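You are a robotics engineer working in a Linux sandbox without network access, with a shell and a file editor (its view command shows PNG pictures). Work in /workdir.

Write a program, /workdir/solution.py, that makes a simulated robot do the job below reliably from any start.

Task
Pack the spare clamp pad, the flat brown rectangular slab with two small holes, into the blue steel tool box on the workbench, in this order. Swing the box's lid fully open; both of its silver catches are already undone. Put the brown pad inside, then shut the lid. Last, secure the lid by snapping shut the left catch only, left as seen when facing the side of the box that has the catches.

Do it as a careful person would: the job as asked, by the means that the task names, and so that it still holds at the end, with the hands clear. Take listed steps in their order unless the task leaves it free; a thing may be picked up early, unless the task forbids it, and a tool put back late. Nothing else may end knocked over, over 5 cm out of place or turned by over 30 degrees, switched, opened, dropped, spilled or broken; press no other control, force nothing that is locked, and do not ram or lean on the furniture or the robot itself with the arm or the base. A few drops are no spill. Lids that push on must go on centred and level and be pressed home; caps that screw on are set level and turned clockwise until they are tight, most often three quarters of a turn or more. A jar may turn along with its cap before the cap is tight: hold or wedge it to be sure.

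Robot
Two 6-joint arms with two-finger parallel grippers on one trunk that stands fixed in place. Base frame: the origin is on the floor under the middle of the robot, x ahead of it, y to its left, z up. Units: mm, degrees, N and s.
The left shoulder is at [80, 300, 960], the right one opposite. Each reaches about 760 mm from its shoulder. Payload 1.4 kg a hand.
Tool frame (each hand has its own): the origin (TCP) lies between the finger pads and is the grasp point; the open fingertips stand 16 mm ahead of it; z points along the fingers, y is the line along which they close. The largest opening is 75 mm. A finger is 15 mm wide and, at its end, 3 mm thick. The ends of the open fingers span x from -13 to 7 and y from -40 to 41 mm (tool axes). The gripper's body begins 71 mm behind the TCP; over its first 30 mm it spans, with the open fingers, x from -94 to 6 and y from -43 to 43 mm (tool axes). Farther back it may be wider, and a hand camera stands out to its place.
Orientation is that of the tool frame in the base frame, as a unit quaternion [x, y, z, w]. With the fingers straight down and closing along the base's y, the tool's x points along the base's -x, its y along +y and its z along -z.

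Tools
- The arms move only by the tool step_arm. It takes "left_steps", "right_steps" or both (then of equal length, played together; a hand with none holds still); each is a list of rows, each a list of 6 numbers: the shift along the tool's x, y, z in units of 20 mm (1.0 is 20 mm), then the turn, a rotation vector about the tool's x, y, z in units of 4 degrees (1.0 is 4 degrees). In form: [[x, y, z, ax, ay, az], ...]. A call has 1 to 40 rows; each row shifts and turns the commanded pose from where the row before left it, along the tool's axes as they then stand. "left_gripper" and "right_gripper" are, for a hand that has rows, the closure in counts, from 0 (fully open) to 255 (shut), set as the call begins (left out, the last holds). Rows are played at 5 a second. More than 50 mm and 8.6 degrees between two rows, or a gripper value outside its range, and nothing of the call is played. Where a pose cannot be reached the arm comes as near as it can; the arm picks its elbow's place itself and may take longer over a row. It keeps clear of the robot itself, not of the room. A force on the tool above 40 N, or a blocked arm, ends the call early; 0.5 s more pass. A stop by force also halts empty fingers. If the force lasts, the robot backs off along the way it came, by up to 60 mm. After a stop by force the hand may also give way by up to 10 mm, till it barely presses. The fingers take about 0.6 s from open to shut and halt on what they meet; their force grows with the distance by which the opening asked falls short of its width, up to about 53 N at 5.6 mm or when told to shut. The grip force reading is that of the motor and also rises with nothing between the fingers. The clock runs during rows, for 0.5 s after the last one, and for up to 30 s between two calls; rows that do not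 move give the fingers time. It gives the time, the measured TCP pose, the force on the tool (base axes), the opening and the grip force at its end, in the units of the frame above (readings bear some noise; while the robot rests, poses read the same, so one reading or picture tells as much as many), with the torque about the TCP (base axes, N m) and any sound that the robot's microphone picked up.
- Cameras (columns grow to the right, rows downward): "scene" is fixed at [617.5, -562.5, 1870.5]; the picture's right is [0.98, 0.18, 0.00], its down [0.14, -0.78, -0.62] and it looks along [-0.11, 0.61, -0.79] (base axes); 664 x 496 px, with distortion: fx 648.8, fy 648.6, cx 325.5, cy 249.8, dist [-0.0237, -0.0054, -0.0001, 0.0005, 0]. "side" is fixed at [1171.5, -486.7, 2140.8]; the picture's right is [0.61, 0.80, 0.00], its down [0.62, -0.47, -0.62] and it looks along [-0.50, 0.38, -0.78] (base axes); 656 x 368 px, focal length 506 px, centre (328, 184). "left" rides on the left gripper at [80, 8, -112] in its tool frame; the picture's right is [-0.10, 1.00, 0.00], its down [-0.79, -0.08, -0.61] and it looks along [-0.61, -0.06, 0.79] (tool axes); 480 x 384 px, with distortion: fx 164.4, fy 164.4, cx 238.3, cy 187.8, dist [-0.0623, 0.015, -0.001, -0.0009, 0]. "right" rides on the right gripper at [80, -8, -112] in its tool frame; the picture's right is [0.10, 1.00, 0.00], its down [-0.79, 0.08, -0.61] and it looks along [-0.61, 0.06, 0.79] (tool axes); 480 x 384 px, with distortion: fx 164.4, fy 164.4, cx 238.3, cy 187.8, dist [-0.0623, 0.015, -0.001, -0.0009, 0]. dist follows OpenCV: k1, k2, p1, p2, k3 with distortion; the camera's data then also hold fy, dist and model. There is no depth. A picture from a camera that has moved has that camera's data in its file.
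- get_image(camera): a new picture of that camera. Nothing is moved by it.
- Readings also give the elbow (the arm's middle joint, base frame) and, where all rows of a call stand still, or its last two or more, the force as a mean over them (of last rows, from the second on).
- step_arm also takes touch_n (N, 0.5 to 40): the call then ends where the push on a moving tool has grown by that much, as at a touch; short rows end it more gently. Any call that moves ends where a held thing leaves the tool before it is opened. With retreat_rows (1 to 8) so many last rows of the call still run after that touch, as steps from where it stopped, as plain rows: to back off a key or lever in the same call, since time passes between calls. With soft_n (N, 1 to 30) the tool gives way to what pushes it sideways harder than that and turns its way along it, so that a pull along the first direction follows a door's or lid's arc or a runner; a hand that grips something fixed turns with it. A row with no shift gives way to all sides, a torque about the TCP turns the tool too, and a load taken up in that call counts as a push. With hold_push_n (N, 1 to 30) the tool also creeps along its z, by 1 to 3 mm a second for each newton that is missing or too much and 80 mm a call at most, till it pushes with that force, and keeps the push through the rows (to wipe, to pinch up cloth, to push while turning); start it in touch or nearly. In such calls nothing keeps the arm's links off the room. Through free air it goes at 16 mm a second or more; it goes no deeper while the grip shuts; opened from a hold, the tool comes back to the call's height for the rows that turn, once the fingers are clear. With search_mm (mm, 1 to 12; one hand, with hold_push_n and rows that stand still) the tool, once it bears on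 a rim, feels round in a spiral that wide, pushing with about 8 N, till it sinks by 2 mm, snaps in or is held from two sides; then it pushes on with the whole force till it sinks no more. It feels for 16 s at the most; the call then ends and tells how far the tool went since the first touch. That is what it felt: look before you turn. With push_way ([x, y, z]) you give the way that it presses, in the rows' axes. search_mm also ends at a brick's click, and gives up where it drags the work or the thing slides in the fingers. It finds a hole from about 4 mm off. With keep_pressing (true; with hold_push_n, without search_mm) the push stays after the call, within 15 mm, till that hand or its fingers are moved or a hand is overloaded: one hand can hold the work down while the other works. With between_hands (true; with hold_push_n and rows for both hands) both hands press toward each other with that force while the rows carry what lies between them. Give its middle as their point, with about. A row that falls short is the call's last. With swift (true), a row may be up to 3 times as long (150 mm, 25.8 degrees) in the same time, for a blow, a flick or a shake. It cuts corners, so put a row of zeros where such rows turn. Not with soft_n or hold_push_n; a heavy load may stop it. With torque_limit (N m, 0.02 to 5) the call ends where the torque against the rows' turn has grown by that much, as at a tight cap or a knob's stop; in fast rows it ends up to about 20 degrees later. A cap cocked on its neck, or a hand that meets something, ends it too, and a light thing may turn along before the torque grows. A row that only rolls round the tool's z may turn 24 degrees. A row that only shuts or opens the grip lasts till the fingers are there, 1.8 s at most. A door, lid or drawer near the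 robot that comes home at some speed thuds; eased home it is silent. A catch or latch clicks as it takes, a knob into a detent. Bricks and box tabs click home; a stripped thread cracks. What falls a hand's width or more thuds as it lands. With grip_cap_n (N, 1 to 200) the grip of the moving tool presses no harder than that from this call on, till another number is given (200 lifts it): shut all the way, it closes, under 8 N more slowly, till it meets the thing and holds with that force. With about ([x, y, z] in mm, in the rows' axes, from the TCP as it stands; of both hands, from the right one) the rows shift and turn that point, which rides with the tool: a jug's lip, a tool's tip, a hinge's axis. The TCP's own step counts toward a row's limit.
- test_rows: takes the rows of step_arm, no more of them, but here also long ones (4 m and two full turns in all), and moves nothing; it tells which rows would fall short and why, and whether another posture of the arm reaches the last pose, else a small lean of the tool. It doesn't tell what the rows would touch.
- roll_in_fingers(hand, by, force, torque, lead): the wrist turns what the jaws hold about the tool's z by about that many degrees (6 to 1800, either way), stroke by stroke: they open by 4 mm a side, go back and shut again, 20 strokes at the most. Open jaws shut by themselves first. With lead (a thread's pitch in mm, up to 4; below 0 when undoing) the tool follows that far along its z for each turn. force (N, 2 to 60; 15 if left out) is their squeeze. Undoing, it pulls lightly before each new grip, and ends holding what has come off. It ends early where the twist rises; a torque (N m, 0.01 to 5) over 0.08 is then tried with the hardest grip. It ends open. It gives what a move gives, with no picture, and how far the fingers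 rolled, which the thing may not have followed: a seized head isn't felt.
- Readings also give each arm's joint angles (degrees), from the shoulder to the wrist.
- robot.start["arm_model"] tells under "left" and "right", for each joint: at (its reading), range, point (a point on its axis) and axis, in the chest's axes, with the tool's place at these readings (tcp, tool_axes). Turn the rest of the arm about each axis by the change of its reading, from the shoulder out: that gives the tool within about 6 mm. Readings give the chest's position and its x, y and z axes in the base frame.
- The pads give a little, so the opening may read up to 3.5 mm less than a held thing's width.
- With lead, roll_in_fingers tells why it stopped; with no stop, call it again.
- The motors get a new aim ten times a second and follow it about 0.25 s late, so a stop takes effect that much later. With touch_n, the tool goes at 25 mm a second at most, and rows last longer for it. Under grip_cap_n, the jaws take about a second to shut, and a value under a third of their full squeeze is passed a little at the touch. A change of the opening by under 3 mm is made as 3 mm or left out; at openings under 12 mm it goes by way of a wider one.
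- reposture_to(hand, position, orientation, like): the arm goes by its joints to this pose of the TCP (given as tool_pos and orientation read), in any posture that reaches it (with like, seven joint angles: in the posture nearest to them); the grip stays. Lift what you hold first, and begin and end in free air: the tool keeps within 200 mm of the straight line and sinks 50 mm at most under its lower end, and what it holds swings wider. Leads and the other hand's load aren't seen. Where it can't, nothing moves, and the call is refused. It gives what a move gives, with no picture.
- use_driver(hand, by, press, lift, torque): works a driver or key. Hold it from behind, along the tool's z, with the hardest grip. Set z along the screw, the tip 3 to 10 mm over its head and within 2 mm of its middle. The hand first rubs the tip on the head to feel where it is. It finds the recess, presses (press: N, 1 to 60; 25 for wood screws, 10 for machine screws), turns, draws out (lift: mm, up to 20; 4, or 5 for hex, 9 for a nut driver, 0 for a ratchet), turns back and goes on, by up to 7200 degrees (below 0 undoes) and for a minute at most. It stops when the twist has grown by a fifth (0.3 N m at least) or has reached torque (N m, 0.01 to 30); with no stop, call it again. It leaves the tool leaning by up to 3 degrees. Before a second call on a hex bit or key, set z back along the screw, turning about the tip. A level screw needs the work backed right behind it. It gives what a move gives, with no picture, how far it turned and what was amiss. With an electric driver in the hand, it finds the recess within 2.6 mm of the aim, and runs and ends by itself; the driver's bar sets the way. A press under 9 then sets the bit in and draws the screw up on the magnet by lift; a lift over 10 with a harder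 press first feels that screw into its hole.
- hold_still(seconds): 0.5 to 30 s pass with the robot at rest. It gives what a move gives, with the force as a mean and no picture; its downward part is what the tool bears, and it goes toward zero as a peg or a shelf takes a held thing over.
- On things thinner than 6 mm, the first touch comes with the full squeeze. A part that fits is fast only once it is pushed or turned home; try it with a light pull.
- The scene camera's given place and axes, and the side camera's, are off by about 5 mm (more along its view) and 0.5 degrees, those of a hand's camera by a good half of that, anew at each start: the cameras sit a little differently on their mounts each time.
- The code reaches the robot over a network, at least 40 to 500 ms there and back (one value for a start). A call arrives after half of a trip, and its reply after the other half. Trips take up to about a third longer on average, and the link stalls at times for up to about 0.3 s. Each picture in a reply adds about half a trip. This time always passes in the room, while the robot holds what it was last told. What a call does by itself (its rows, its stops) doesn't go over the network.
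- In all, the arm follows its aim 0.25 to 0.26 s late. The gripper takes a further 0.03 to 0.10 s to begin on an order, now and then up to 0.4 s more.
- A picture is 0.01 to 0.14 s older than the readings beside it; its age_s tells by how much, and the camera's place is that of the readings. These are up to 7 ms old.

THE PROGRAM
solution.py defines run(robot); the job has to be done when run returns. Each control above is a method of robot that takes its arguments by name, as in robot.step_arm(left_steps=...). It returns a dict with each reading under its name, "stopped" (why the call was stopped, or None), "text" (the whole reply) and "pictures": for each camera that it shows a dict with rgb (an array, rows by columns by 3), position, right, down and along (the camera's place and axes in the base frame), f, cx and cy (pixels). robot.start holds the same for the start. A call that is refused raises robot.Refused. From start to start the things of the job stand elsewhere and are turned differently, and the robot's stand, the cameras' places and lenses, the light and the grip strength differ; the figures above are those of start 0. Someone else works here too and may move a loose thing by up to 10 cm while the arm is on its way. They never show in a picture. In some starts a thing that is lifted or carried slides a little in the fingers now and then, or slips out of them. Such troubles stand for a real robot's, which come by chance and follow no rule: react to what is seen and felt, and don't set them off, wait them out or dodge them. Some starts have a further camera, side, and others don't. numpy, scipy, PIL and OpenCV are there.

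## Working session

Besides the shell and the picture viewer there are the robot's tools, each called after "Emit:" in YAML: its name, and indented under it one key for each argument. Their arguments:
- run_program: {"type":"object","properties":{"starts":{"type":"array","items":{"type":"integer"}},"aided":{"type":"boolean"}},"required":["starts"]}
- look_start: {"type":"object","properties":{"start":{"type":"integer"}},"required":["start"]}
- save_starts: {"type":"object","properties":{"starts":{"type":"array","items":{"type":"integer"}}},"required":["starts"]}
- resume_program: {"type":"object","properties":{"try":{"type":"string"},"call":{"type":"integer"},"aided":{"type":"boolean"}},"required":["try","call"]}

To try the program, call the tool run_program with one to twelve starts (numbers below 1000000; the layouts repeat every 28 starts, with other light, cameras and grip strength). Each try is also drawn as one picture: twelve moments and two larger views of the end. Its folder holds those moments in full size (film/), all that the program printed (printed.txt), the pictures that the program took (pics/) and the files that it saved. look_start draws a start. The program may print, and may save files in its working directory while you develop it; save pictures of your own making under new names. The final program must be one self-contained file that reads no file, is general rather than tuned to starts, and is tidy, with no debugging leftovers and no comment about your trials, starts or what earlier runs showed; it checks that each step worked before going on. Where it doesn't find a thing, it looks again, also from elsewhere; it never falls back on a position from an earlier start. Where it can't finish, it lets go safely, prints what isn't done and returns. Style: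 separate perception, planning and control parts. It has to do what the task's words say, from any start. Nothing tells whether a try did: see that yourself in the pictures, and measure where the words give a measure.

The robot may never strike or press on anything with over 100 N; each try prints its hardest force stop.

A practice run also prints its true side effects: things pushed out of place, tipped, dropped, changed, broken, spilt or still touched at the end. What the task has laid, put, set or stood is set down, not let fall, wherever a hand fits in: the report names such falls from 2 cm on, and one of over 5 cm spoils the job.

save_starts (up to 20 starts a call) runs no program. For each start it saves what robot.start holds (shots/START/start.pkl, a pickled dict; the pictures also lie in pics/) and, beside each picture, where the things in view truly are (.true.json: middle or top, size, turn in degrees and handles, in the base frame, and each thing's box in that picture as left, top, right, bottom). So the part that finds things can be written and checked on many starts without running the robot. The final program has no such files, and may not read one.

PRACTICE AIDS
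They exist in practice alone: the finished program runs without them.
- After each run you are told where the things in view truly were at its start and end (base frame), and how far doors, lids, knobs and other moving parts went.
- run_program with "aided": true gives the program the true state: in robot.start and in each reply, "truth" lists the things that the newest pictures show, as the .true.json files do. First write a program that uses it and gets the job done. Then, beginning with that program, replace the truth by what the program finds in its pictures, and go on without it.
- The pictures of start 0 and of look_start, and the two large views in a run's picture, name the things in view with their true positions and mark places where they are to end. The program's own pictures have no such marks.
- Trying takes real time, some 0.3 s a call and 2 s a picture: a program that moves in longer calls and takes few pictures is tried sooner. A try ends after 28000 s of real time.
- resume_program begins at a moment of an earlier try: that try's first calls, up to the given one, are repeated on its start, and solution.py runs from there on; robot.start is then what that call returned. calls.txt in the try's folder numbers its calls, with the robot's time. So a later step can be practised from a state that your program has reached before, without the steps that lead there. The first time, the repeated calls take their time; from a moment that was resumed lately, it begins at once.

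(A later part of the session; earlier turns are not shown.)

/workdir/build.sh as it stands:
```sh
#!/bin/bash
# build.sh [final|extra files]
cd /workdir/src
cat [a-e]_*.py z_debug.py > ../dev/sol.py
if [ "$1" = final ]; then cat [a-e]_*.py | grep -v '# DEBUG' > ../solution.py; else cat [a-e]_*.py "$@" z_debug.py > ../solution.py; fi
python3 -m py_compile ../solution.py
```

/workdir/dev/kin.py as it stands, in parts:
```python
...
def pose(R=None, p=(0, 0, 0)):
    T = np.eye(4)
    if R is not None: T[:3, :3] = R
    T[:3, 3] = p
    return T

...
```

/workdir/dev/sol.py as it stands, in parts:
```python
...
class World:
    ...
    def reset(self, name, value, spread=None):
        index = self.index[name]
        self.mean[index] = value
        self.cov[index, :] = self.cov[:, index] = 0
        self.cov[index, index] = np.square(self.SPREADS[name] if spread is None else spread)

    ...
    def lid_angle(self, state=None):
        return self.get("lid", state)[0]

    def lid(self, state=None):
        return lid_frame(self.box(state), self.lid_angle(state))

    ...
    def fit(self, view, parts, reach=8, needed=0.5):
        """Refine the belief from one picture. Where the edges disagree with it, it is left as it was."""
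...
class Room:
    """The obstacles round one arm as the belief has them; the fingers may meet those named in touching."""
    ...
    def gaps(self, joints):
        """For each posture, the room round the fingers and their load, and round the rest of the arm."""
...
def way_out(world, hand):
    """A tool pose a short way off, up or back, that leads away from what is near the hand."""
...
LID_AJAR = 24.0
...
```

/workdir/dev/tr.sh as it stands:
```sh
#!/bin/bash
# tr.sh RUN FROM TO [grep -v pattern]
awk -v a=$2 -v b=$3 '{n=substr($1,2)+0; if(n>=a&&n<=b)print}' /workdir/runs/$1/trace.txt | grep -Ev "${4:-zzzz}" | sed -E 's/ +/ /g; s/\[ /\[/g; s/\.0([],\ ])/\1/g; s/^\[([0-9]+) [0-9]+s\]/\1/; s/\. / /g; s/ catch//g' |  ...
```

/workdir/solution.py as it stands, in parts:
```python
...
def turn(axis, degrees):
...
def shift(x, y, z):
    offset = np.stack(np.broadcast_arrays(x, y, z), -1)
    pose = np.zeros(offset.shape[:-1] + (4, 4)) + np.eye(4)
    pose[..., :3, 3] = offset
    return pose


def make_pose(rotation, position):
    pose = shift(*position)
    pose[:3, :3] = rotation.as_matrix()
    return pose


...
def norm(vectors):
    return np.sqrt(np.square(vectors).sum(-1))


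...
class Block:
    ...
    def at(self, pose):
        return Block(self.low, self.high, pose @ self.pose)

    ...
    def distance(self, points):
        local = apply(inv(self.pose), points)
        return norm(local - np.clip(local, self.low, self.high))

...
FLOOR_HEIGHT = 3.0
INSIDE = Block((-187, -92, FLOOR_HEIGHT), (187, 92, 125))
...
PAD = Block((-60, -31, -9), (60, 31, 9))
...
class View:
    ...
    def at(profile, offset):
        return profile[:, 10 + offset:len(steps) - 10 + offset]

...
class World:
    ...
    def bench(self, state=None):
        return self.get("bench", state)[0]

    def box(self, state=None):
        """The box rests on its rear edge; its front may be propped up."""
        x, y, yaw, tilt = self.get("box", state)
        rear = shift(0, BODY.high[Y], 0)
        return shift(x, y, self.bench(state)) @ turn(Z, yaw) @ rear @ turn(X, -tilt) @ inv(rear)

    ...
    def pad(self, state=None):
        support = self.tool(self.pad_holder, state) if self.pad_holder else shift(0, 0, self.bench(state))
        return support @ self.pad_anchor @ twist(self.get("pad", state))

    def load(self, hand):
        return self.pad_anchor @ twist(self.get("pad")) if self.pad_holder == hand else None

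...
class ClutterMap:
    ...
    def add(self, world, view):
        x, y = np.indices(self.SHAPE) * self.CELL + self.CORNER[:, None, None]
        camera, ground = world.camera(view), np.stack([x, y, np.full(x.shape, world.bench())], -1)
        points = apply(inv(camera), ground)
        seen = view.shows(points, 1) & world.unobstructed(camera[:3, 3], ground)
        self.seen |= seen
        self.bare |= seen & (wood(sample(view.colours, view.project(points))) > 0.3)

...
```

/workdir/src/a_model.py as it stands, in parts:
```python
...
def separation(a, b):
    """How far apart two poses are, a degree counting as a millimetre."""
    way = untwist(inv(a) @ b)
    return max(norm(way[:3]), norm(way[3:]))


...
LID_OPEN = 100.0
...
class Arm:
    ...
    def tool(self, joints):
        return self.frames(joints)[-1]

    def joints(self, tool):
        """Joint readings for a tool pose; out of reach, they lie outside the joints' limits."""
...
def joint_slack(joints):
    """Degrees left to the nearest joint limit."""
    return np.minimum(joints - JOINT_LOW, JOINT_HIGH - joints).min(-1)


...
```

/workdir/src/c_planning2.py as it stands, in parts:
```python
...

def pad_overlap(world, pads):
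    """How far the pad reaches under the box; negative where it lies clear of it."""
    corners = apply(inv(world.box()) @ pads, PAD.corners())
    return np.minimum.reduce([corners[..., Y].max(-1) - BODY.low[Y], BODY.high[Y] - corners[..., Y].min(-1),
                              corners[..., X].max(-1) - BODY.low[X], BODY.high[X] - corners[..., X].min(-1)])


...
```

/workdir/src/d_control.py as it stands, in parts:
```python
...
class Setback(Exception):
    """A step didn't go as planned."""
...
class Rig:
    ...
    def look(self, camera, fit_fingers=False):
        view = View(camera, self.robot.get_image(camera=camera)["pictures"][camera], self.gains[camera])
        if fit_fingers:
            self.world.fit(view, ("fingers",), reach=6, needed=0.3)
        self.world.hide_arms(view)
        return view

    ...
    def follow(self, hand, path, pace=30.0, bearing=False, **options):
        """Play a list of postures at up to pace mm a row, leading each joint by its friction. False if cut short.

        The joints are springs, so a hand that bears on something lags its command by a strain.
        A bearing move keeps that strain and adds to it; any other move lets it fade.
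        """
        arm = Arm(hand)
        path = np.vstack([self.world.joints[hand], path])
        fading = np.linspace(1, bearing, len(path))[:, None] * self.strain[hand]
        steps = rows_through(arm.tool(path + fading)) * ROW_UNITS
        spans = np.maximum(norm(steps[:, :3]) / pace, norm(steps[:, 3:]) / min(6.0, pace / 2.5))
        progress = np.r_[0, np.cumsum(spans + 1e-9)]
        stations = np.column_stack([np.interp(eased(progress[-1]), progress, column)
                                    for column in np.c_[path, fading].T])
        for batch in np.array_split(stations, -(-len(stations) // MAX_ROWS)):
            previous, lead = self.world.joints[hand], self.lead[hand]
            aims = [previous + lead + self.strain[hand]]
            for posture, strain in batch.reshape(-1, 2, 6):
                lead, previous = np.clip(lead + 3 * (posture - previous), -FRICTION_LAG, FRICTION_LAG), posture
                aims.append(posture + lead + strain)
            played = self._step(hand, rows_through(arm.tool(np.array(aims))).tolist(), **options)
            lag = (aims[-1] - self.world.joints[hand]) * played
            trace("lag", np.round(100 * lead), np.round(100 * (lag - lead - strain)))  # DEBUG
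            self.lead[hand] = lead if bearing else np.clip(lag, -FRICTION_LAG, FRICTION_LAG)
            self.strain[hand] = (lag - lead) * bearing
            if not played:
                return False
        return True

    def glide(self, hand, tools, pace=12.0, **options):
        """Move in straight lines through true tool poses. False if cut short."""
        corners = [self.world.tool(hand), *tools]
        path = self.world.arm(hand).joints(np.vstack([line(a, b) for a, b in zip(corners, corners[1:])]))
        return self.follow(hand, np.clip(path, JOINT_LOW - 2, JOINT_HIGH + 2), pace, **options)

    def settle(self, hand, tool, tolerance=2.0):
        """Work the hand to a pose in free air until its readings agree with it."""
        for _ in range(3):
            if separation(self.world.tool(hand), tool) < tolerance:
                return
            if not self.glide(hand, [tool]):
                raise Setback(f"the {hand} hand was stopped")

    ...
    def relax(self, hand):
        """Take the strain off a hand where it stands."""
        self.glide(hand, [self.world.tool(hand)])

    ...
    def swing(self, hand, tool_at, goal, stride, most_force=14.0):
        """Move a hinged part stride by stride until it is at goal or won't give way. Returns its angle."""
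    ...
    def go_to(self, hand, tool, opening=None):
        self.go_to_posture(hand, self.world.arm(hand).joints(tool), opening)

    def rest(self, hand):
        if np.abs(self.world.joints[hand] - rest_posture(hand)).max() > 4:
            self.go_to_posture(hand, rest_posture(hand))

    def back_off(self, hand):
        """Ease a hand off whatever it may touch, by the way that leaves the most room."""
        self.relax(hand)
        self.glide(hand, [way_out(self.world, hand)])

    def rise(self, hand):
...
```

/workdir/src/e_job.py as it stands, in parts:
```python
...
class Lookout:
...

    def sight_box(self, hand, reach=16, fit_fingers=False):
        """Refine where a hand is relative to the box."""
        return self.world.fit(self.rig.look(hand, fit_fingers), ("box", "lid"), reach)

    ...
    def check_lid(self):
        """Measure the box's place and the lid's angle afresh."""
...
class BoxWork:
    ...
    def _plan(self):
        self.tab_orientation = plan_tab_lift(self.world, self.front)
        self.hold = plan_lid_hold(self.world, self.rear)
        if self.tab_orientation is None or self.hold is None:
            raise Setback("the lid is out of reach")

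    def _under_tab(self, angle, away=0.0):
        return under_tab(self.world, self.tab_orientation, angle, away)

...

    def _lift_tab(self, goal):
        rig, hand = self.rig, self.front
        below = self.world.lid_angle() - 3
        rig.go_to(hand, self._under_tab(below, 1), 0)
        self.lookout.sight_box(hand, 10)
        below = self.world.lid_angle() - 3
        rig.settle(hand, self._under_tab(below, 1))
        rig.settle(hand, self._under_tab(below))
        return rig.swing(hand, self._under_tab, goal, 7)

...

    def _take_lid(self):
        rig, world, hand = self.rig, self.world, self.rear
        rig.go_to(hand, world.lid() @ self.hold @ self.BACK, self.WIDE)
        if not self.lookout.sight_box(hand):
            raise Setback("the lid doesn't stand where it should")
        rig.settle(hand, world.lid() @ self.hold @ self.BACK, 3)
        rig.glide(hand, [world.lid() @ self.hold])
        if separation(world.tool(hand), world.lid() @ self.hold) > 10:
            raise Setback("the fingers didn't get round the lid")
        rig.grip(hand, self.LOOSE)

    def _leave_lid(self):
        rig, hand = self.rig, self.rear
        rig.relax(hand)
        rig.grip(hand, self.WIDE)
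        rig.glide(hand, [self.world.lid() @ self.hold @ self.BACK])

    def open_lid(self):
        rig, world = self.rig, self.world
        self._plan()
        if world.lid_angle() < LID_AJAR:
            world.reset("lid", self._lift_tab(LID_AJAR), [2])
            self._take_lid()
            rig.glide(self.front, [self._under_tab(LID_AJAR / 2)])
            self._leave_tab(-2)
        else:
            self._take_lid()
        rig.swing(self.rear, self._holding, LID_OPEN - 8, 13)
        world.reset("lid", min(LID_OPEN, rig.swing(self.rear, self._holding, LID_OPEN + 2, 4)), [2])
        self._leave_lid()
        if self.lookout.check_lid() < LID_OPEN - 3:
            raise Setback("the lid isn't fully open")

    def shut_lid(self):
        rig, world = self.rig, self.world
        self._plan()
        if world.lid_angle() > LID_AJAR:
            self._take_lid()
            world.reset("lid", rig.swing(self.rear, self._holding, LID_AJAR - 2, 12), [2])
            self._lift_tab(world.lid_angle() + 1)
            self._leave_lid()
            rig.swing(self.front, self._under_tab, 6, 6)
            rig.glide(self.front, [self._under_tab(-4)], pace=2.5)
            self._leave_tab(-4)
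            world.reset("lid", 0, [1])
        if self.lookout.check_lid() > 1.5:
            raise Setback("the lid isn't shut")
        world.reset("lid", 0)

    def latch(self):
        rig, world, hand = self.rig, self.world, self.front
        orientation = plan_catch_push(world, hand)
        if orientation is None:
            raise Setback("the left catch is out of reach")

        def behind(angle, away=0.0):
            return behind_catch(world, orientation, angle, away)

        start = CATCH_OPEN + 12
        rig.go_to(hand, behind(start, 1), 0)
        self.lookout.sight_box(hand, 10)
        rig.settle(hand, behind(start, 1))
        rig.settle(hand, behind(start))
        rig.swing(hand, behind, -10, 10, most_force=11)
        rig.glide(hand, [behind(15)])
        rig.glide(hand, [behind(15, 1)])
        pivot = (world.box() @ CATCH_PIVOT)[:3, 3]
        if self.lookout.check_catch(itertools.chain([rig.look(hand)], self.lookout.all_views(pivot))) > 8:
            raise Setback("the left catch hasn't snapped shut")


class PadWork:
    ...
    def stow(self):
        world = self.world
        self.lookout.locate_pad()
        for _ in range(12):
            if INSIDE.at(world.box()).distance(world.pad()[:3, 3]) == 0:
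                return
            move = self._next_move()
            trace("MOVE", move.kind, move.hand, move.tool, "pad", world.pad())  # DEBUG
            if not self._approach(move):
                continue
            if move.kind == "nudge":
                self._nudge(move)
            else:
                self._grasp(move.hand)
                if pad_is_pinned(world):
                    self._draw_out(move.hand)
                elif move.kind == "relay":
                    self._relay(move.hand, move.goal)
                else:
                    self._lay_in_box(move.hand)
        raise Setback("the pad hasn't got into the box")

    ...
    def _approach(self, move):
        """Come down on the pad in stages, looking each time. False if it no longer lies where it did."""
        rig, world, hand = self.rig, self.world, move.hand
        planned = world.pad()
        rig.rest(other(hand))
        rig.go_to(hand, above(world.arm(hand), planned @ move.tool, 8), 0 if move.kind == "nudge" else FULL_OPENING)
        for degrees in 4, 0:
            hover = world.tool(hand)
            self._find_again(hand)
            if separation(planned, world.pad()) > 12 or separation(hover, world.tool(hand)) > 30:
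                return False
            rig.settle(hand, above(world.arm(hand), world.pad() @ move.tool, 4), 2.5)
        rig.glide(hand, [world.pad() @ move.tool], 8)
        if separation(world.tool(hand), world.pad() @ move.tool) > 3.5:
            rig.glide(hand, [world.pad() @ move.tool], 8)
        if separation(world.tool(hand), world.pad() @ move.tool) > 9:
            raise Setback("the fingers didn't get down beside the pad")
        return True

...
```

Emit:
run_program:
  starts: [7]
  aided: true

```text
start 7: the program crashed; ended at 107 s after 49 calls; force stops 0; side effects: spare pad is still touched; picture: runs/009_start7/film.png
truly, at the start (base frame, mm): tool box lid middle [655.0, 38.0, 1051.0], turned to -0.0 degrees (shut 0.0, open 100.0); spare clamp pad middle [587.0, -255.0, 909.0], turned -9.0 degrees; tool box middle [655.0, 41.0, 962.0], turned 0.0 degrees; tool box left catch middle [514.0, -65.0, 984.0], turned to 80.0 degrees (shut 0.0, open 80.0); washer middle [540.0, -360.0, 901.0], turned -90.0 degrees; washer middle [540.0, -395.0, 901.0], turned -90.0 degrees; washer middle [575.0, -360.0, 901.0], turned -90.0 degrees; washer middle [540.0, -430.0, 901.0], turned -90.0 degrees; washer middle [575.0, -395.0, 901.0], turned -90.0 degrees; right workbench drawer middle [648.0, -249.0, 778.0], slid to 0.0 (shut 0.0, open 415.0); marker pen middle [670.0, 400.0, 909.0], turned -82.0 degrees; left workbench drawer middle [648.0, 409.0, 778.0], slid to 0.0 (shut 0.0, open 415.0); bolt middle [720.0, -360.0, 909.0], turned -98.0 degrees; bolt middle [752.0, -360.0, 909.0], turned -92.0 degrees; parts scale tare button middle [574.0, 625.0, 919.0], slid to -0.0 (shut 0.0, open 2.0); sponge middle [780.0, 280.0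, 916.0]
truly, at the end (base frame, mm): tool box lid middle [655.0, 184.0, 1120.0], turned to 100.0 degrees (shut 0.0, open 100.0); spare clamp pad middle [587.0, -255.0, 909.0], turned -9.0 degrees; tool box middle [655.0, 41.0, 962.0], turned 0.0 degrees; tool box left catch middle [514.0, -65.0, 984.0], turned to 80.0 degrees (shut 0.0, open 80.0); washer middle [575.0, -360.0, 901.0], turned -90.0 degrees; washer middle [540.0, -360.0, 901.0], turned -90.0 degrees; washer middle [575.0, -395.0, 901.0], turned -90.0 degrees; right workbench drawer middle [648.0, -249.0, 778.0], slid to 0.0 (shut 0.0, open 415.0); bolt middle [720.0, -360.0, 909.0], turned -98.0 degrees; washer middle [540.0, -395.0, 901.0], turned -90.0 degrees; bolt middle [752.0, -360.0, 909.0], turned -92.0 degrees; washer middle [540.0, -430.0, 901.0], turned -90.0 degrees; bolt middle [784.0, -360.0, 909.0], turned -86.0 degrees; bolt middle [816.0, -360.0, 909.0], turned -80.0 degrees; tool box right catch middle [796.0, -65.0, 984.0], turned to 80.0 degrees (shut 0.0, open 80.0); measuring jug middle [700.0, -520.0, 972.0], turned 110.0 degrees
truly, parts that move: tool box lid turns from 0 (shut) to 100 (open) degrees: -0 at the start, -0 to 100 on the way, 100 at the end; tool box left catch turns from 0 (shut) to 80 (open) degrees: 80 at the start, 80 to 80 on the way, 80 at the end; right workbench drawer slides from 0 (shut) to 415 (open) mm: 0 at the start, 0 to 0 on the way, 0 at the end; left workbench drawer slides from 0 (shut) to 415 (open) mm: 0 at the start, 0 to 0 on the way, 0 at the end; parts scale tare button slides from 0 (shut) to 2 (open) mm: -0 at the start, -0 to -0 on the way, -0 at the end; tool box right catch turns from 0 (shut) to 80 (open) degrees: 80 at the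 start, 80 to 80 on the way, 80 at the end
Traceback (most recent call last):
  File "solution.py", line 1797, in run
    try: _run(Rec(robot))
         ~~~~^^^^^^^^^^^^
  File "solution.py", line 1751, in run
    setback = attempt(step, recover if index else lambda: None, 2)
  File "solution.py", line 1722, in attempt
    return step()
  File "solution.py", line 1584, in stow
    self._grasp(move.hand)
    ~~~~~~~~~~~^^^^^^^^^^^
  File "solution.py", line 1642, in _grasp
    world.place_pad(world.tool(hand) @ squared_up(inv(world.tool(hand)) @ world.pad()), hand, [3, 0.7, 3, 1, 3, 1])
                                       ^^^^^^^^^^
NameError: name 'squared_up' is not defined
```

```bash
cd /workdir; python3 - <<'E'
p='/workdir/src/c_planning2.py'; s=open(p).read()
s=s.replace('''def pad_overlap(''','''def heading(pose):
    return np.degrees(np.arctan2(pose[Y, X], pose[X, X]))


def squared_up(load):
    """The pad's pose in the tool frame once the closing fingers have centred it."""
    along = load[:3, X] * [1, 0, 1] / norm(load[:3, X] * [1, 0, 1])
    across = np.array([0, np.sign(load[Y, Y]), 0])
    return make_pose(Rotation.from_matrix(np.column_stack([along, across, np.cross(along, across)])),
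                     load[:3, 3] * [1, 0, 1])


def in_box(world, pad):
    return INSIDE.at(world.box()).distance(pad[:3, 3]) == 0


def laid_flat(world, pad):
    """The pose that the pad takes when it is let go just above the bench or the box's floor."""
    height = world.bench() + PAD.high[Z] + FLOOR_HEIGHT * in_box(world, pad)
    return shift(*pad[:2, 3], height) @ turn(Z, heading(pad))


def pad_overlap(''')
open(p,'w').write(s)
p='/workdir/src/e_job.py'; s=open(p).read()
s=s.replace("if INSIDE.at(world.box()).distance(world.pad()[:3, 3]) == 0:","if in_box(world, world.pad()):")
open(p,'w').write(s)
E
cat > dev/names.py <<'E'
import ast,builtins,sys
src=open('/workdir/solution.py').read(); t=ast.parse(src)
defined=set(dir(builtins)); used=set(); attrs=set(); tops=set(); methods=set()
for n in ast.walk(t):
    if isinstance(n,ast.Name): (used if isinstance(n.ctx,ast.Load) else defined).add(n.id)
    elif isinstance(n,(ast.FunctionDef,ast.ClassDef)): defined.add(n.name); methods.add(n.name)
    elif isinstance(n,ast.arg): defined.add(n.arg)
    elif isinstance(n,ast.alias): defined.add((n.asname or n.name).split('.')[0])
    elif isinstance(n,ast.ExceptHandler) and n.name: defined.add(n.name)
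    elif isinstance(n,ast.Attribute): attrs.add(n.attr)
if used-defined: print('UNDEFINED',used-defined)
if len(sys.argv)>1: print('unused',sorted(x for x in defined-used-attrs-set(dir(builtins)) if not x.startswith('__')), 'long lines',[i+1 for i,l in enumerate(src.split('\n')) if len(l)>120])
E
echo 'python3 ../dev/names.py $1' >> build.sh; ./build.sh; dev/tr.sh 009_start7 0 100 'lag|step|swing'
```

```text
0 STEP find the tool box
3 TRUE box [655, 41, 962] 0 0 pad [587, -255, 909] -9 0 lid -0 left 80.0
3 fit scene box+lid 146/170 chi 0.08 ok box [661.6 50.2 -0 -0.2] lid 0.00 bench 900.19
3 silver 1.00
3 pad candidate scene 597.56 -247.84 172.50 0.98
3 fit scene pad 67/67 chi 0.18 ok pad [595.5 -246.7 909.7 171.1 -0 0 ]
4 TRUE box [655, 41, 962] 0 0 pad [587, -255, 909] -9 0 lid -0 left 80.0
4 fit left fingers 78/80 chi 2.74 ok
4 fit left box+lid 103/110 chi 3.02 ok box [660.6 47.6 0.2 -0.2] lid 0.00 bench 899.23
6 TRUE box [655, 41, 962] 0 0 pad [587, -255, 909] -9 0 lid -0 left 80.0
6 fit left fingers 72/80 chi 0.04 ok
6 fit left box+lid 130/134 chi 2.42 ok box [659.7 46 0.2 -0 ] lid 0.00 bench 899.75
7 TRUE box [655, 41, 962] 0 0 pad [587, -255, 909] -9 0 lid -0 left 80.0
7 fit right fingers 76/78 chi 1.96 ok
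7 fit right box+lid 90/109 chi 3.05 ok box [657.7 45.5 0.1 0 ] lid 0.00 bench 899.74
9 TRUE box [655, 41, 962] 0 0 pad [587, -255, 909] -9 0 lid -0 left 80 right 80.0
9 fit right fingers 69/79 chi 0.05 ok
9 fit right box+lid 115/126 chi 5.19 ok box [655.1 46.6 0.2 -0.1] lid 0.00 bench 900.95
9 STEP open the lid
11 TRUE box [655, 41, 962] 0 0 pad [587, -255, 909] -9 0 lid -0 left 80 right 80.0
11 fit right box+lid 75/88 chi 1.22 ok box [655.3 46.8 0.1 -0.1] lid 0.00 bench 900.78
22 TRUE box [655, 41, 962] 0 0 pad [587, -255, 909] -9 0 lid 24.2 left 80 right 80.0
22 fit left box+lid 116/139 chi 7.00 ok box [657.5 48 0.2 -0 ] lid 23.72 bench 901.06
41 TRUE box [655, 41, 962] 0 0 pad [587, -255, 909] -9 0 lid 100 left 80.0
41 fit scene box+lid 212/254 chi 0.22 ok box [655.6 47.1 0.2 -0.2] lid 100.00 bench 900.99
41 STEP put the pad inside
42 TRUE box [655, 41, 962] 0 0 pad [587, -255, 909] -9 0 lid 100 left 80.0
42 fit scene pad 67/67 chi 0.03 ok pad [589.3 -250.1 910.1 171.4 -0 0 ]
42 stow costs [3 3 3 3 3 10 11 11 11 11.] [12 15 12 11 10 19 18 17 18 18.]
42 MOVE stow right [-22 0 8.5 -0 47 180 ] pad [589.3 -250.1 910.1 171.4 -0 0 ]
44 TRUE box [655, 41, 962] 0 0 pad [587, -255, 909] -9 0 lid 100 left 80 right 80.0
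44 fit right pad 97/97 chi 0.23 ok pad [588.3 -250.1 910.4 171.3 -0 0 ]
47 TRUE box [655, 41, 962] 0 0 pad [587, -255, 909] -9 0 lid 100 left 80 right 80.0
47 fit right pad 169/169 chi 0.08 ok pad [588.1 -249.5 910.4 171.3 0 0 ]
49 cpu 9.76
```

Emit:
run_program:
  starts: [7]
  aided: true

```text
start 7: the program ran to its end; ended at 424 s after 182 calls; force stops 0; side effects: none; picture: runs/010_start7/film.png
truly, at the start (base frame, mm): tool box lid middle [655.0, 38.0, 1051.0], turned to -0.0 degrees (shut 0.0, open 100.0); spare clamp pad middle [587.0, -255.0, 909.0], turned -9.0 degrees; tool box middle [655.0, 41.0, 962.0], turned 0.0 degrees; tool box left catch middle [514.0, -65.0, 984.0], turned to 80.0 degrees (shut 0.0, open 80.0); washer middle [540.0, -360.0, 901.0], turned -90.0 degrees; washer middle [540.0, -395.0, 901.0], turned -90.0 degrees; washer middle [575.0, -360.0, 901.0], turned -90.0 degrees; washer middle [540.0, -430.0, 901.0], turned -90.0 degrees; washer middle [575.0, -395.0, 901.0], turned -90.0 degrees; right workbench drawer middle [648.0, -249.0, 778.0], slid to 0.0 (shut 0.0, open 415.0); marker pen middle [670.0, 400.0, 909.0], turned -82.0 degrees; left workbench drawer middle [648.0, 409.0, 778.0], slid to 0.0 (shut 0.0, open 415.0); bolt middle [720.0, -360.0, 909.0], turned -98.0 degrees; bolt middle [752.0, -360.0, 909.0], turned -92.0 degrees; parts scale tare button middle [574.0, 625.0, 919.0], slid to -0.0 (shut 0.0, open 2.0); sponge middle [780.0, 280.0, 916.0]
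truly, at the end (base frame, mm): tool box lid middle [655.0, 38.0, 1051.0], turned to -0.0 degrees (shut 0.0, open 100.0); spare clamp pad middle [643.0, 58.0, 912.0], turned 25.0 degrees; tool box middle [655.0, 42.0, 962.0], turned 0.0 degrees; tool box left catch middle [535.0, -65.0, 1019.0], turned to 0.0 degrees (shut 0.0, open 80.0); washer middle [540.0, -395.0, 901.0], turned -90.0 degrees; washer middle [540.0, -430.0, 901.0], turned -90.0 degrees; washer middle [540.0, -360.0, 901.0], turned -90.0 degrees; washer middle [575.0, -395.0, 901.0], turned -90.0 degrees; washer middle [575.0, -360.0, 901.0], turned -90.0 degrees; parts scale tare button middle [574.0, 625.0, 919.0], slid to -0.0 (shut 0.0, open 2.0); marker pen middle [670.0, 400.0, 909.0], turned -82.0 degrees; measuring jug middle [700.0, -520.0, 972.0], turned 110.0 degrees; bolt middle [720.0, -360.0, 909.0], turned -98.0 degrees; left workbench drawer middle [648.0, 409.0, 778.0], slid to 0.0 (shut 0.0, open 415.0)
truly, parts that move: tool box lid turns from 0 (shut) to 100 (open) degrees: -0 at the start, -0 to 100 on the way, -0 at the end; tool box left catch turns from 0 (shut) to 80 (open) degrees: 80 at the start, -0 to 80 on the way, 0 at the end; right workbench drawer slides from 0 (shut) to 415 (open) mm: 0 at the start, 0 to 0 on the way, 0 at the end; left workbench drawer slides from 0 (shut) to 415 (open) mm: 0 at the start, 0 to 0 on the way, 0 at the end; parts scale tare button slides from 0 (shut) to 2 (open) mm: -0 at the start, -0 to -0 on the way, -0 at the end; tool box right catch turns from 0 (shut) to 80 (open) degrees: 80 at the start, 80 to 80 on the way, 80 at the end
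Setback: the lid isn't shut
Done.
```

```bash
cd /workdir; dev/tr.sh 010_start7 47 200 'lag|step' | sed 's/strain.*//; s/box \[655, 41, 962\] 0 0//' | awk '/swing/{printf "%s ", $3; next} {print}'
```

```text
49 TRUE  pad [587, -255, 909] -9 0 lid 100 left 80 right 80.0
49 fit right pad 122/122 chi 0.33 ok pad [588.2 -250.6 910.4 171.1 -0 0 ]
53 TRUE  pad [583, -253, 950] -9 4 lid 100 left 80 right 80.0
53 fit right pad 95/98 chi 0.21 ok pad [584.6 -249.9 953.4 171.3 3.4 -1.4] slid [0.1 -0.1 0.3 0.5 -0.2 0.1]
53 stowing 9.86 [-14.8 -5.4 17.7 -160.8 5.5 -0.1]
55 TRUE  pad [606, 20, 1162] 18 30 lid 100 left 80 right 80.0
55 fit right pad 92/106 chi 3.10 ok pad [607.1 24 1162.6 -161.9 25.3 -5.3] slid [1.5 -0 -8.7 0.2 -1.9 -0.4]
55 stowing 8.15 [-16.4 11.1 18 -155.5 5.7 -0.2]
65 TRUE  pad [643, 58, 912] 25 0 lid 100 left 80 right 80.0
65 fit right pad 25/32 chi 0.68 ok pad [649.3 66.7 913.3 -155.3 0 -0 ]
65 STEP shut the lid
67 TRUE  pad [643, 58, 912] 25 0 lid 100 left 80 right 80.0
67 fit left box+lid 90/91 chi 2.05 ok box [655.2 47 0.2 -0.2] lid 100.01 bench 901.51
92.00 78.50 65.50 74 NOTE None ['left hand out of reach, approached as far as the arm can: row 2 (row 2: the arm would meet the other arm; short by 3 mm and 1 degrees)'
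64.25 77 TRUE  pad [643, 58, 912] 25 0 lid 64.9 left 80 right 80.0
77 fit right box+lid 93/120 chi 2.91 ok box [655.1 47.9 0.5 -0.3] lid 65.44 bench 901.42
28.75 38.75 45.75 30.50 38.00 45.50 31.00 38.25 45.75 29.00 38.00 44.75 29.25 37.75 44.75 28.25 36.25 44.00 27.00 35.50 43.00 26.00 33.50 41.75 25.00 33.00 41.50 27.75 19.00 12.75 9.25 6.25 123 TRUE  pad [643, 58, 912] 25 0 lid 61.8 left 80.0
123 fit scene box+lid 203/244 chi 0.33 ok box [655.2 47.4 0.3 -0.3] lid 61.92 bench 901.41
123 SETBACK the lid isn't shut
130 TRUE  pad [643, 58, 912] 25 0 lid 61.8 left 80.0
130 fit scene box+lid 201/247 chi 0.28 ok box [655.3 47.5 0.3 -0.3] lid 61.91 bench 901.39
132 TRUE  pad [643, 58, 912] 25 0 lid 61.8 left 80 right 80.0
132 fit left box+lid 122/134 chi 3.16 ok box [655.1 47.3 0.3 -0.3] lid 61.94 bench 901.24
48.75 35.25 21.75 139 TRUE  pad [643, 58, 912] 25 0 lid 19.3 left 80 right 80.0
139 fit right box+lid 140/168 chi 5.54 ok box [654.1 45.8 0.3 0.3] lid 19.29 bench 901.10
19.25 19.75 22.25 17.75 13.25 8.00 6.25 160 TRUE  pad [643, 58, 912] 25 0 lid -0 left 80.0
160 fit scene box+lid 146/167 chi 0.15 ok box [655.3 46.3 0.3 -0.1] lid 0.02 bench 901.07
160 STEP snap the left
162 TRUE  pad [643, 58, 912] 25 0 lid -0 left 80 right 80.0
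162 fit right box+lid 82/89 chi 0.76 ok box [655.2 46.3 0.3 -0.2] lid 0.00 bench 901.29
86.50 80.25 77.50 68.75 57.75 46.75 36.50 25.00 10.50 2.25 4.75 181 TRUE box [655, 42, 962] 0 0 pad [643, 58, 912] 25 0 lid -0 left 0 right 80.0
181 fit right box+lid 83/88 chi 0.45 ok box [655.9 44.9 0.3 -0.2] lid 0.00 bench 901.25
181 right -2.00 0.78 6365
181 STEP take the hands away
182 cpu 18.57
```

View /workdir/runs/010_start7/film.png

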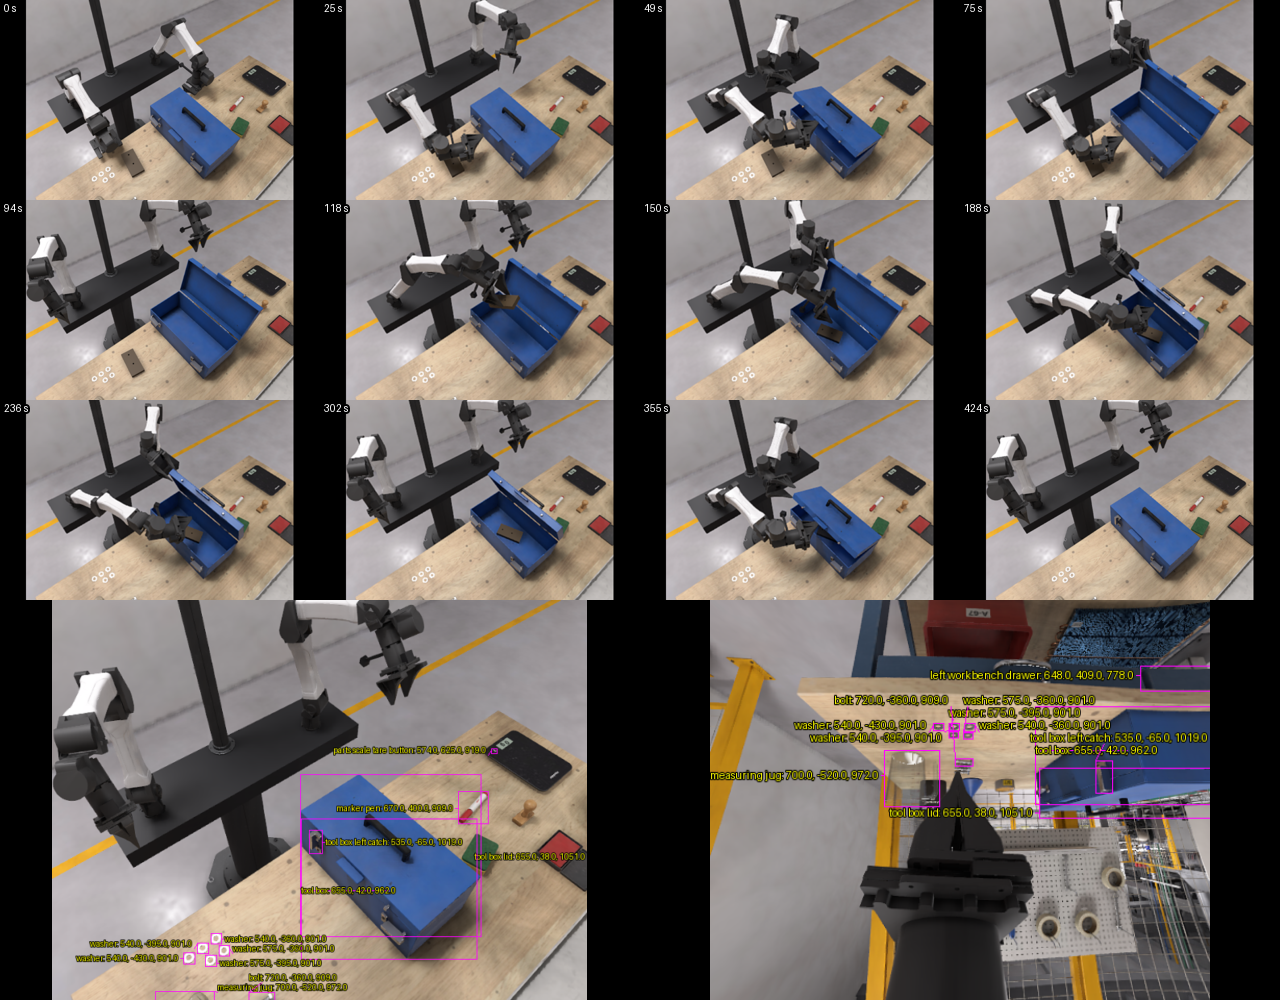

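```bash
cd /workdir; python3 - <<'E'
p='/workdir/src/d_control.py'; s=open(p).read()
s=s.replace('''        return self.follow(hand, np.clip(path''','''        if joint_slack(path).min() < -6:
            raise Setback(f"a pose is out of the {hand} arm's reach")
        return self.follow(hand, np.clip(path''')
s=s.replace('''            if not played:
                break
        self.world.loosen''','''            if not played or separation(tool_at(angle), self.world.tool(hand)) > 25:
                break
        self.world.loosen''')
s=s.replace('''        self.relax(hand)
        self.glide(hand, [way_out(self.world, hand)])
''','''        if min(Room(self.world, hand).gaps(self.world.joints[hand])) < 30 or self.strain[hand].any():
            self.relax(hand)
            self.glide(hand, [way_out(self.world, hand)])
''').replace(" or self.strain[hand].any()","")
open(p,'w').write(s)

p='/workdir/src/e_job.py'; s=open(p).read()
a=s.index('    def _lift_tab('); b=s.index('    def _take_lid(')
s=s[:a]+'''    def _reach_past_tab(self, offset):
        """Bring the fingertip in above or below the tab, by so many degrees of the lid's swing."""
        self.rig.go_to(self.front, self._under_tab(self.world.lid_angle() + offset, 1), 0)
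        self.lookout.sight_box(self.front, 10)
        for away in 1, 0:
            self.rig.settle(self.front, self._under_tab(self.world.lid_angle() + offset, away))

    def _leave_tab(self, angle):
        self.rig.glide(self.front, [self._under_tab(angle)])
        self.rig.glide(self.front, [self._under_tab(angle, 1)])

    def _lower_tab(self):
        self.rig.swing(self.front, self._under_tab, 6, 6)
        self.rig.glide(self.front, [self._under_tab(-4)], pace=2.5)
        self.rig.glide(self.front, [self._under_tab(-4, 1)])
        self.world.reset("lid", 0, [1])

'''+s[b:]
a=s.index('    def open_lid('); b=s.index('    def latch(')
s=s[:a]+'''    def open_lid(self):
        rig, world = self.rig, self.world
        self._plan()
        if world.lid_angle() < LID_AJAR:
            self._reach_past_tab(-3)
            world.reset("lid", rig.swing(self.front, self._under_tab, LID_AJAR, 7), [2])
            try:
                self._take_lid()
            except Setback:
                rig.back_off(self.rear)
                self._lower_tab()
                raise
            self._leave_tab(LID_AJAR - 12)
        else:
            self._take_lid()
        rig.swing(self.rear, self._holding, LID_OPEN - 8, 13)
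        world.reset("lid", min(LID_OPEN, rig.swing(self.rear, self._holding, LID_OPEN + 2, 4)), [2])
        self._leave_lid()
        if self.lookout.check_lid() < LID_OPEN - 3:
            raise Setback("the lid isn't fully open")

    def shut_lid(self):
        rig, world = self.rig, self.world
        self._plan()
        rig.rest(self.front)
        if world.lid_angle() > LID_AJAR:
            self._take_lid()
            world.reset("lid", rig.swing(self.rear, self._holding, LID_AJAR - 2, 12) - 2, [2])
            if world.lid_angle() > LID_AJAR:
                raise Setback("the lid doesn't come down")
            self._reach_past_tab(-3)
            rig.swing(self.front, self._under_tab, world.lid_angle() + 2, 7)
            self._leave_lid()
            self._lower_tab()
        elif world.lid_angle() > 1:
            self._reach_past_tab(8)
            rig.swing(self.front, self._under_tab, 0, 4, most_force=10)
            self._leave_tab(10)
        if self.lookout.check_lid() > 1.5:
            raise Setback("the lid isn't shut")
        world.reset("lid", 0)

'''+s[b:]
s=s.replace('''        rig.go_to(hand, world.lid() @ self.hold @ self.BACK, self.WIDE)
        if not self.lookout.sight_box(hand):
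            raise Setback("the lid doesn't stand where it should")''','''        if world.lid_angle() < LID_AJAR - 8:
            raise Setback("the lid hasn't come up")
        rig.go_to(hand, world.lid() @ self.hold @ self.BACK, self.WIDE)
        if not (self.lookout.sight_box(hand) or self.lookout.sight_box(rig.fixed_cameras[0], 6)):
            raise Setback("the lid doesn't stand where it should")''')
s=s.replace('''    def sight_box(self, hand, reach=16, fit_fingers=False):
        """Refine where a hand is relative to the box."""
        return self.world.fit(self.rig.look(hand, fit_fingers), ("box", "lid"), reach)''','''    def sight_box(self, camera, reach=16, fit_fingers=False):
        """Refine where a camera is relative to the box. False if the box isn't as believed."""
        return self.world.fit(self.rig.look(camera, fit_fingers), ("box", "lid"), reach)''')
s=s.replace("        for degrees in 4, 0:\n","        for _ in range(2):\n")
s=s.replace("else lambda: None, 2)","else lambda: None, 3)")
open(p,'w').write(s)
E
cat > dev/sum.sh <<'E'
#!/bin/bash
# compact whole trace
/workdir/dev/tr.sh $1 ${2:-0} ${3:-9999} "${4:-lag|step|TRUE|fingers|box.lid.* ok}" | sed 's/strain.*//' | awk '/swing/{printf "%d ", $3; next} {print}'
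E
chmod +x dev/sum.sh; ./build.sh
```

```text
(no output)
```

Emit:
run_program:
  starts: [0,1,2,4]
  aided: true

```text
start 0: the program ran to its end; ended at 320 s after 133 calls; force stops 0; side effects: none; picture: runs/011_start0/film.png
truly, at the start (base frame, mm): tool box lid middle [655.0, 38.0, 1051.0], turned to -0.0 degrees (shut 0.0, open 100.0); spare clamp pad middle [582.0, -142.0, 909.0], turned -1.0 degrees; tool box middle [655.0, 41.0, 962.0], turned 0.0 degrees; tool box left catch middle [514.0, -65.0, 984.0], turned to 80.0 degrees (shut 0.0, open 80.0); washer middle [540.0, -360.0, 901.0], turned -90.0 degrees; washer middle [540.0, -395.0, 901.0], turned -90.0 degrees; washer middle [575.0, -360.0, 901.0], turned -90.0 degrees; washer middle [540.0, -430.0, 901.0], turned -90.0 degrees; washer middle [575.0, -395.0, 901.0], turned -90.0 degrees; right workbench drawer middle [648.0, -249.0, 778.0], slid to 0.0 (shut 0.0, open 415.0); marker pen middle [670.0, 400.0, 909.0], turned -82.0 degrees; left workbench drawer middle [648.0, 409.0, 778.0], slid to 0.0 (shut 0.0, open 415.0); bolt middle [720.0, -360.0, 909.0], turned -98.0 degrees; parts scale tare button middle [574.0, 625.0, 919.0], slid to -0.0 (shut 0.0, open 2.0); sponge middle [780.0, 280.0, 916.0]; measuring jug middle [700.0, -520.0, 972.0], turned 110.0 degrees
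truly, at the end (base frame, mm): tool box lid middle [655.0, 38.0, 1051.0], turned to -0.0 degrees (shut 0.0, open 100.0); spare clamp pad middle [616.0, 57.0, 912.0], turned 29.0 degrees; tool box middle [655.0, 41.0, 962.0], turned 0.0 degrees; tool box left catch middle [535.0, -65.0, 1019.0], turned to 0.0 degrees (shut 0.0, open 80.0); washer middle [540.0, -395.0, 901.0], turned -90.0 degrees; washer middle [540.0, -430.0, 901.0], turned -90.0 degrees; washer middle [540.0, -360.0, 901.0], turned -90.0 degrees; washer middle [575.0, -395.0, 901.0], turned -90.0 degrees; washer middle [575.0, -360.0, 901.0], turned -90.0 degrees; parts scale tare button middle [574.0, 625.0, 919.0], slid to -0.0 (shut 0.0, open 2.0); marker pen middle [670.0, 400.0, 909.0], turned -82.0 degrees; measuring jug middle [700.0, -520.0, 972.0], turned 110.0 degrees; bolt middle [720.0, -360.0, 909.0], turned -98.0 degrees; left workbench drawer middle [648.0, 409.0, 778.0], slid to 0.0 (shut 0.0, open 415.0)
truly, parts that move: tool box lid turns from 0 (shut) to 100 (open) degrees: -0 at the start, -0 to 100 on the way, -0 at the end; tool box left catch turns from 0 (shut) to 80 (open) degrees: 80 at the start, -0 to 80 on the way, 0 at the end; right workbench drawer slides from 0 (shut) to 415 (open) mm: 0 at the start, 0 to 0 on the way, 0 at the end; left workbench drawer slides from 0 (shut) to 415 (open) mm: 0 at the start, 0 to 0 on the way, 0 at the end; parts scale tare button slides from 0 (shut) to 2 (open) mm: -0 at the start, -0 to -0 on the way, -0 at the end; tool box right catch turns from 0 (shut) to 80 (open) degrees: 80 at the start, 80 to 80 on the way, 80 at the end
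Setback: the pad has slipped out of the fingers
Done.

start 1: the program ran to its end; ended at 350 s after 151 calls; force stops 0; side effects: none; picture: runs/011_start1/film.png
truly, at the start (base frame, mm): tool box lid middle [655.0, 238.0, 1051.0], turned to -0.0 degrees (shut 0.0, open 100.0); spare clamp pad middle [559.0, 79.0, 909.0], turned 152.0 degrees; tool box middle [655.0, 241.0, 962.0], turned 0.0 degrees; tool box left catch middle [514.0, 135.0, 984.0], turned to 80.0 degrees (shut 0.0, open 80.0); washer middle [540.0, -195.0, 901.0], turned -90.0 degrees; washer middle [540.0, -160.0, 901.0], turned -90.0 degrees; washer middle [575.0, -195.0, 901.0], turned -90.0 degrees; washer middle [575.0, -160.0, 901.0], turned -90.0 degrees; measuring jug middle [700.0, -320.0, 972.0], turned 110.0 degrees; bolt middle [720.0, -160.0, 909.0], turned -98.0 degrees; right workbench drawer middle [648.0, -49.0, 778.0], slid to 0.0 (shut 0.0, open 415.0); bolt middle [752.0, -160.0, 909.0], turned -92.0 degrees; bolt middle [784.0, -160.0, 909.0], turned -86.0 degrees; bolt middle [816.0, -160.0, 909.0], turned -80.0 degrees
truly, at the end (base frame, mm): tool box lid middle [655.0, 239.0, 1051.0], turned to -0.0 degrees (shut 0.0, open 100.0); spare clamp pad middle [656.0, 243.0, 912.0], turned 167.0 degrees; tool box middle [655.0, 242.0, 962.0], turned 0.0 degrees; tool box left catch middle [535.0, 136.0, 1019.0], turned to 0.0 degrees (shut 0.0, open 80.0); washer middle [540.0, -230.0, 901.0], turned -90.0 degrees; washer middle [540.0, -195.0, 901.0], turned -90.0 degrees; washer middle [575.0, -195.0, 901.0], turned -90.0 degrees; washer middle [540.0, -160.0, 901.0], turned -90.0 degrees; washer middle [575.0, -160.0, 901.0], turned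 -90.0 degrees; measuring jug middle [700.0, -320.0, 972.0], turned 110.0 degrees; marker pen middle [670.0, 600.0, 909.0], turned -82.0 degrees
truly, parts that move: tool box lid turns from 0 (shut) to 100 (open) degrees: -0 at the start, -0 to 100 on the way, -0 at the end; tool box left catch turns from 0 (shut) to 80 (open) degrees: 80 at the start, -0 to 80 on the way, 0 at the end; right workbench drawer slides from 0 (shut) to 415 (open) mm: 0 at the start, 0 to 0 on the way, 0 at the end; tool box right catch turns from 0 (shut) to 80 (open) degrees: 80 at the start, 80 to 80 on the way, 80 at the end
Setback: the lid hasn't come up
Done.

start 2: the program ran to its end; ended at 340 s after 136 calls; force stops 0; side effects: none; picture: runs/011_start2/film.png
truly, at the start (base frame, mm): tool box lid middle [655.0, 138.0, 1051.0], turned to -0.0 degrees (shut 0.0, open 100.0); spare clamp pad middle [483.0, -219.0, 909.0], turned -90.0 degrees; tool box middle [655.0, 141.0, 962.0], turned 0.0 degrees; tool box left catch middle [514.0, 35.0, 984.0], turned to 80.0 degrees (shut 0.0, open 80.0); washer middle [540.0, -295.0, 901.0], turned -90.0 degrees; washer middle [540.0, -330.0, 901.0], turned -90.0 degrees; washer middle [540.0, -260.0, 901.0], turned -90.0 degrees; washer middle [575.0, -295.0, 901.0], turned -90.0 degrees; washer middle [575.0, -260.0, 901.0], turned -90.0 degrees; right workbench drawer middle [648.0, -149.0, 778.0], slid to 0.0 (shut 0.0, open 415.0); left workbench drawer middle [648.0, 509.0, 778.0], slid to 0.0 (shut 0.0, open 415.0); marker pen middle [670.0, 500.0, 909.0], turned -82.0 degrees; bolt middle [720.0, -260.0, 909.0], turned -98.0 degrees; measuring jug middle [700.0, -420.0, 972.0], turned 110.0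 degrees; bolt middle [752.0, -260.0, 909.0], turned -92.0 degrees
truly, at the end (base frame, mm): tool box lid middle [655.0, 138.0, 1051.0], turned to -0.0 degrees (shut 0.0, open 100.0); spare clamp pad middle [659.0, 143.0, 912.0], turned 174.0 degrees; tool box middle [655.0, 142.0, 962.0], turned 0.0 degrees; tool box left catch middle [535.0, 35.0, 1019.0], turned to 0.0 degrees (shut 0.0, open 80.0); washer middle [540.0, -330.0, 901.0], turned -90.0 degrees; washer middle [540.0, -295.0, 901.0], turned -90.0 degrees; washer middle [540.0, -260.0, 901.0], turned -90.0 degrees; washer middle [575.0, -295.0, 901.0], turned -90.0 degrees; washer middle [575.0, -260.0, 901.0], turned -90.0 degrees; measuring jug middle [700.0, -420.0, 972.0], turned 110.0 degrees; marker pen middle [670.0, 500.0, 909.0], turned -82.0 degrees; parts scale tare button middle [574.0, 725.0, 919.0], slid to -0.0 (shut 0.0, open 2.0)
truly, parts that move: tool box lid turns from 0 (shut) to 100 (open) degrees: -0 at the start, -0 to 100 on the way, -0 at the end; tool box left catch turns from 0 (shut) to 80 (open) degrees: 80 at the start, -0 to 80 on the way, 0 at the end; right workbench drawer slides from 0 (shut) to 415 (open) mm: 0 at the start, 0 to 0 on the way, 0 at the end; left workbench drawer slides from 0 (shut) to 415 (open) mm: 0 at the start, 0 to 0 on the way, 0 at the end; parts scale tare button slides from 0 (shut) to 2 (open) mm: -0 at the start, -0 to -0 on the way, -0 at the end; tool box right catch turns from 0 (shut) to 80 (open) degrees: 80 at the start, 80 to 80 on the way, 80 at the end
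Done.

start 4: the program ran to its end; ended at 144 s after 59 calls; force stops 0; side effects: none; picture: runs/011_start4/film.png
truly, at the start (base frame, mm): tool box lid middle [604.0, 301.0, 1060.0], turned to -0.0 degrees (shut 0.0, open 100.0); spare clamp pad middle [530.0, 130.0, 909.0], turned -128.0 degrees; tool box middle [604.0, 297.0, 971.0], turned 0.0 degrees; tool box left catch middle [463.0, 193.0, 1002.0], turned to 80.0 degrees (shut 0.0, open 80.0); washer middle [490.0, -180.0, 901.0], turned -90.0 degrees; washer middle [490.0, -145.0, 901.0], turned -90.0 degrees; washer middle [490.0, -110.0, 901.0], turned -90.0 degrees; washer middle [525.0, -145.0, 901.0], turned -90.0 degrees; washer middle [525.0, -110.0, 901.0], turned -90.0 degrees; measuring jug middle [650.0, -270.0, 972.0], turned 110.0 degrees; bolt middle [670.0, -110.0, 909.0], turned -98.0 degrees; right workbench drawer middle [598.0, 1.0, 778.0], slid to 0.0 (shut 0.0, open 415.0); bolt middle [702.0, -110.0, 909.0], turned -92.0 degrees; marker pen middle [620.0, 650.0, 909.0], turned -82.0 degrees
truly, at the end (base frame, mm): tool box lid middle [613.0, 309.0, 1051.0], turned to -0.0 degrees (shut 0.0, open 100.0); spare clamp pad middle [530.0, 130.0, 909.0], turned -128.0 degrees; tool box middle [613.0, 313.0, 962.0], turned 1.0 degrees; tool box left catch middle [473.0, 204.0, 984.0], turned to 80.0 degrees (shut 0.0, open 80.0); washer middle [490.0, -180.0, 901.0], turned -90.0 degrees; washer middle [490.0, -145.0, 901.0], turned -90.0 degrees; measuring jug middle [650.0, -270.0, 972.0], turned 110.0 degrees; washer middle [525.0, -145.0, 901.0], turned -90.0 degrees; washer middle [490.0, -110.0, 901.0], turned -90.0 degrees; washer middle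 [525.0, -110.0, 901.0], turned -90.0 degrees; marker pen middle [620.0, 650.0, 909.0], turned -82.0 degrees
truly, parts that move: tool box lid turns from 0 (shut) to 100 (open) degrees: -0 at the start, -0 to 5.7 on the way, -0 at the end; tool box left catch turns from 0 (shut) to 80 (open) degrees: 80 at the start, 80 to 80 on the way, 80 at the end; right workbench drawer slides from 0 (shut) to 415 (open) mm: 0 at the start, 0 to 0 on the way, 0 at the end; left workbench drawer slides from 0 (shut) to 415 (open) mm: 0 at the start, 0 to 0 on the way, 0 at the end; tool box right catch turns from 0 (shut) to 80 (open) degrees: 79.9 at the start, 79.9 to 80 on the way, 80 at the end
Setback: the lid hasn't come up
Setback: the lid hasn't come up
Setback: the lid hasn't come up
Not done, because the lid hasn't come up: open the lid, put the pad inside, shut the lid, snap the left catch, take the hands away
```

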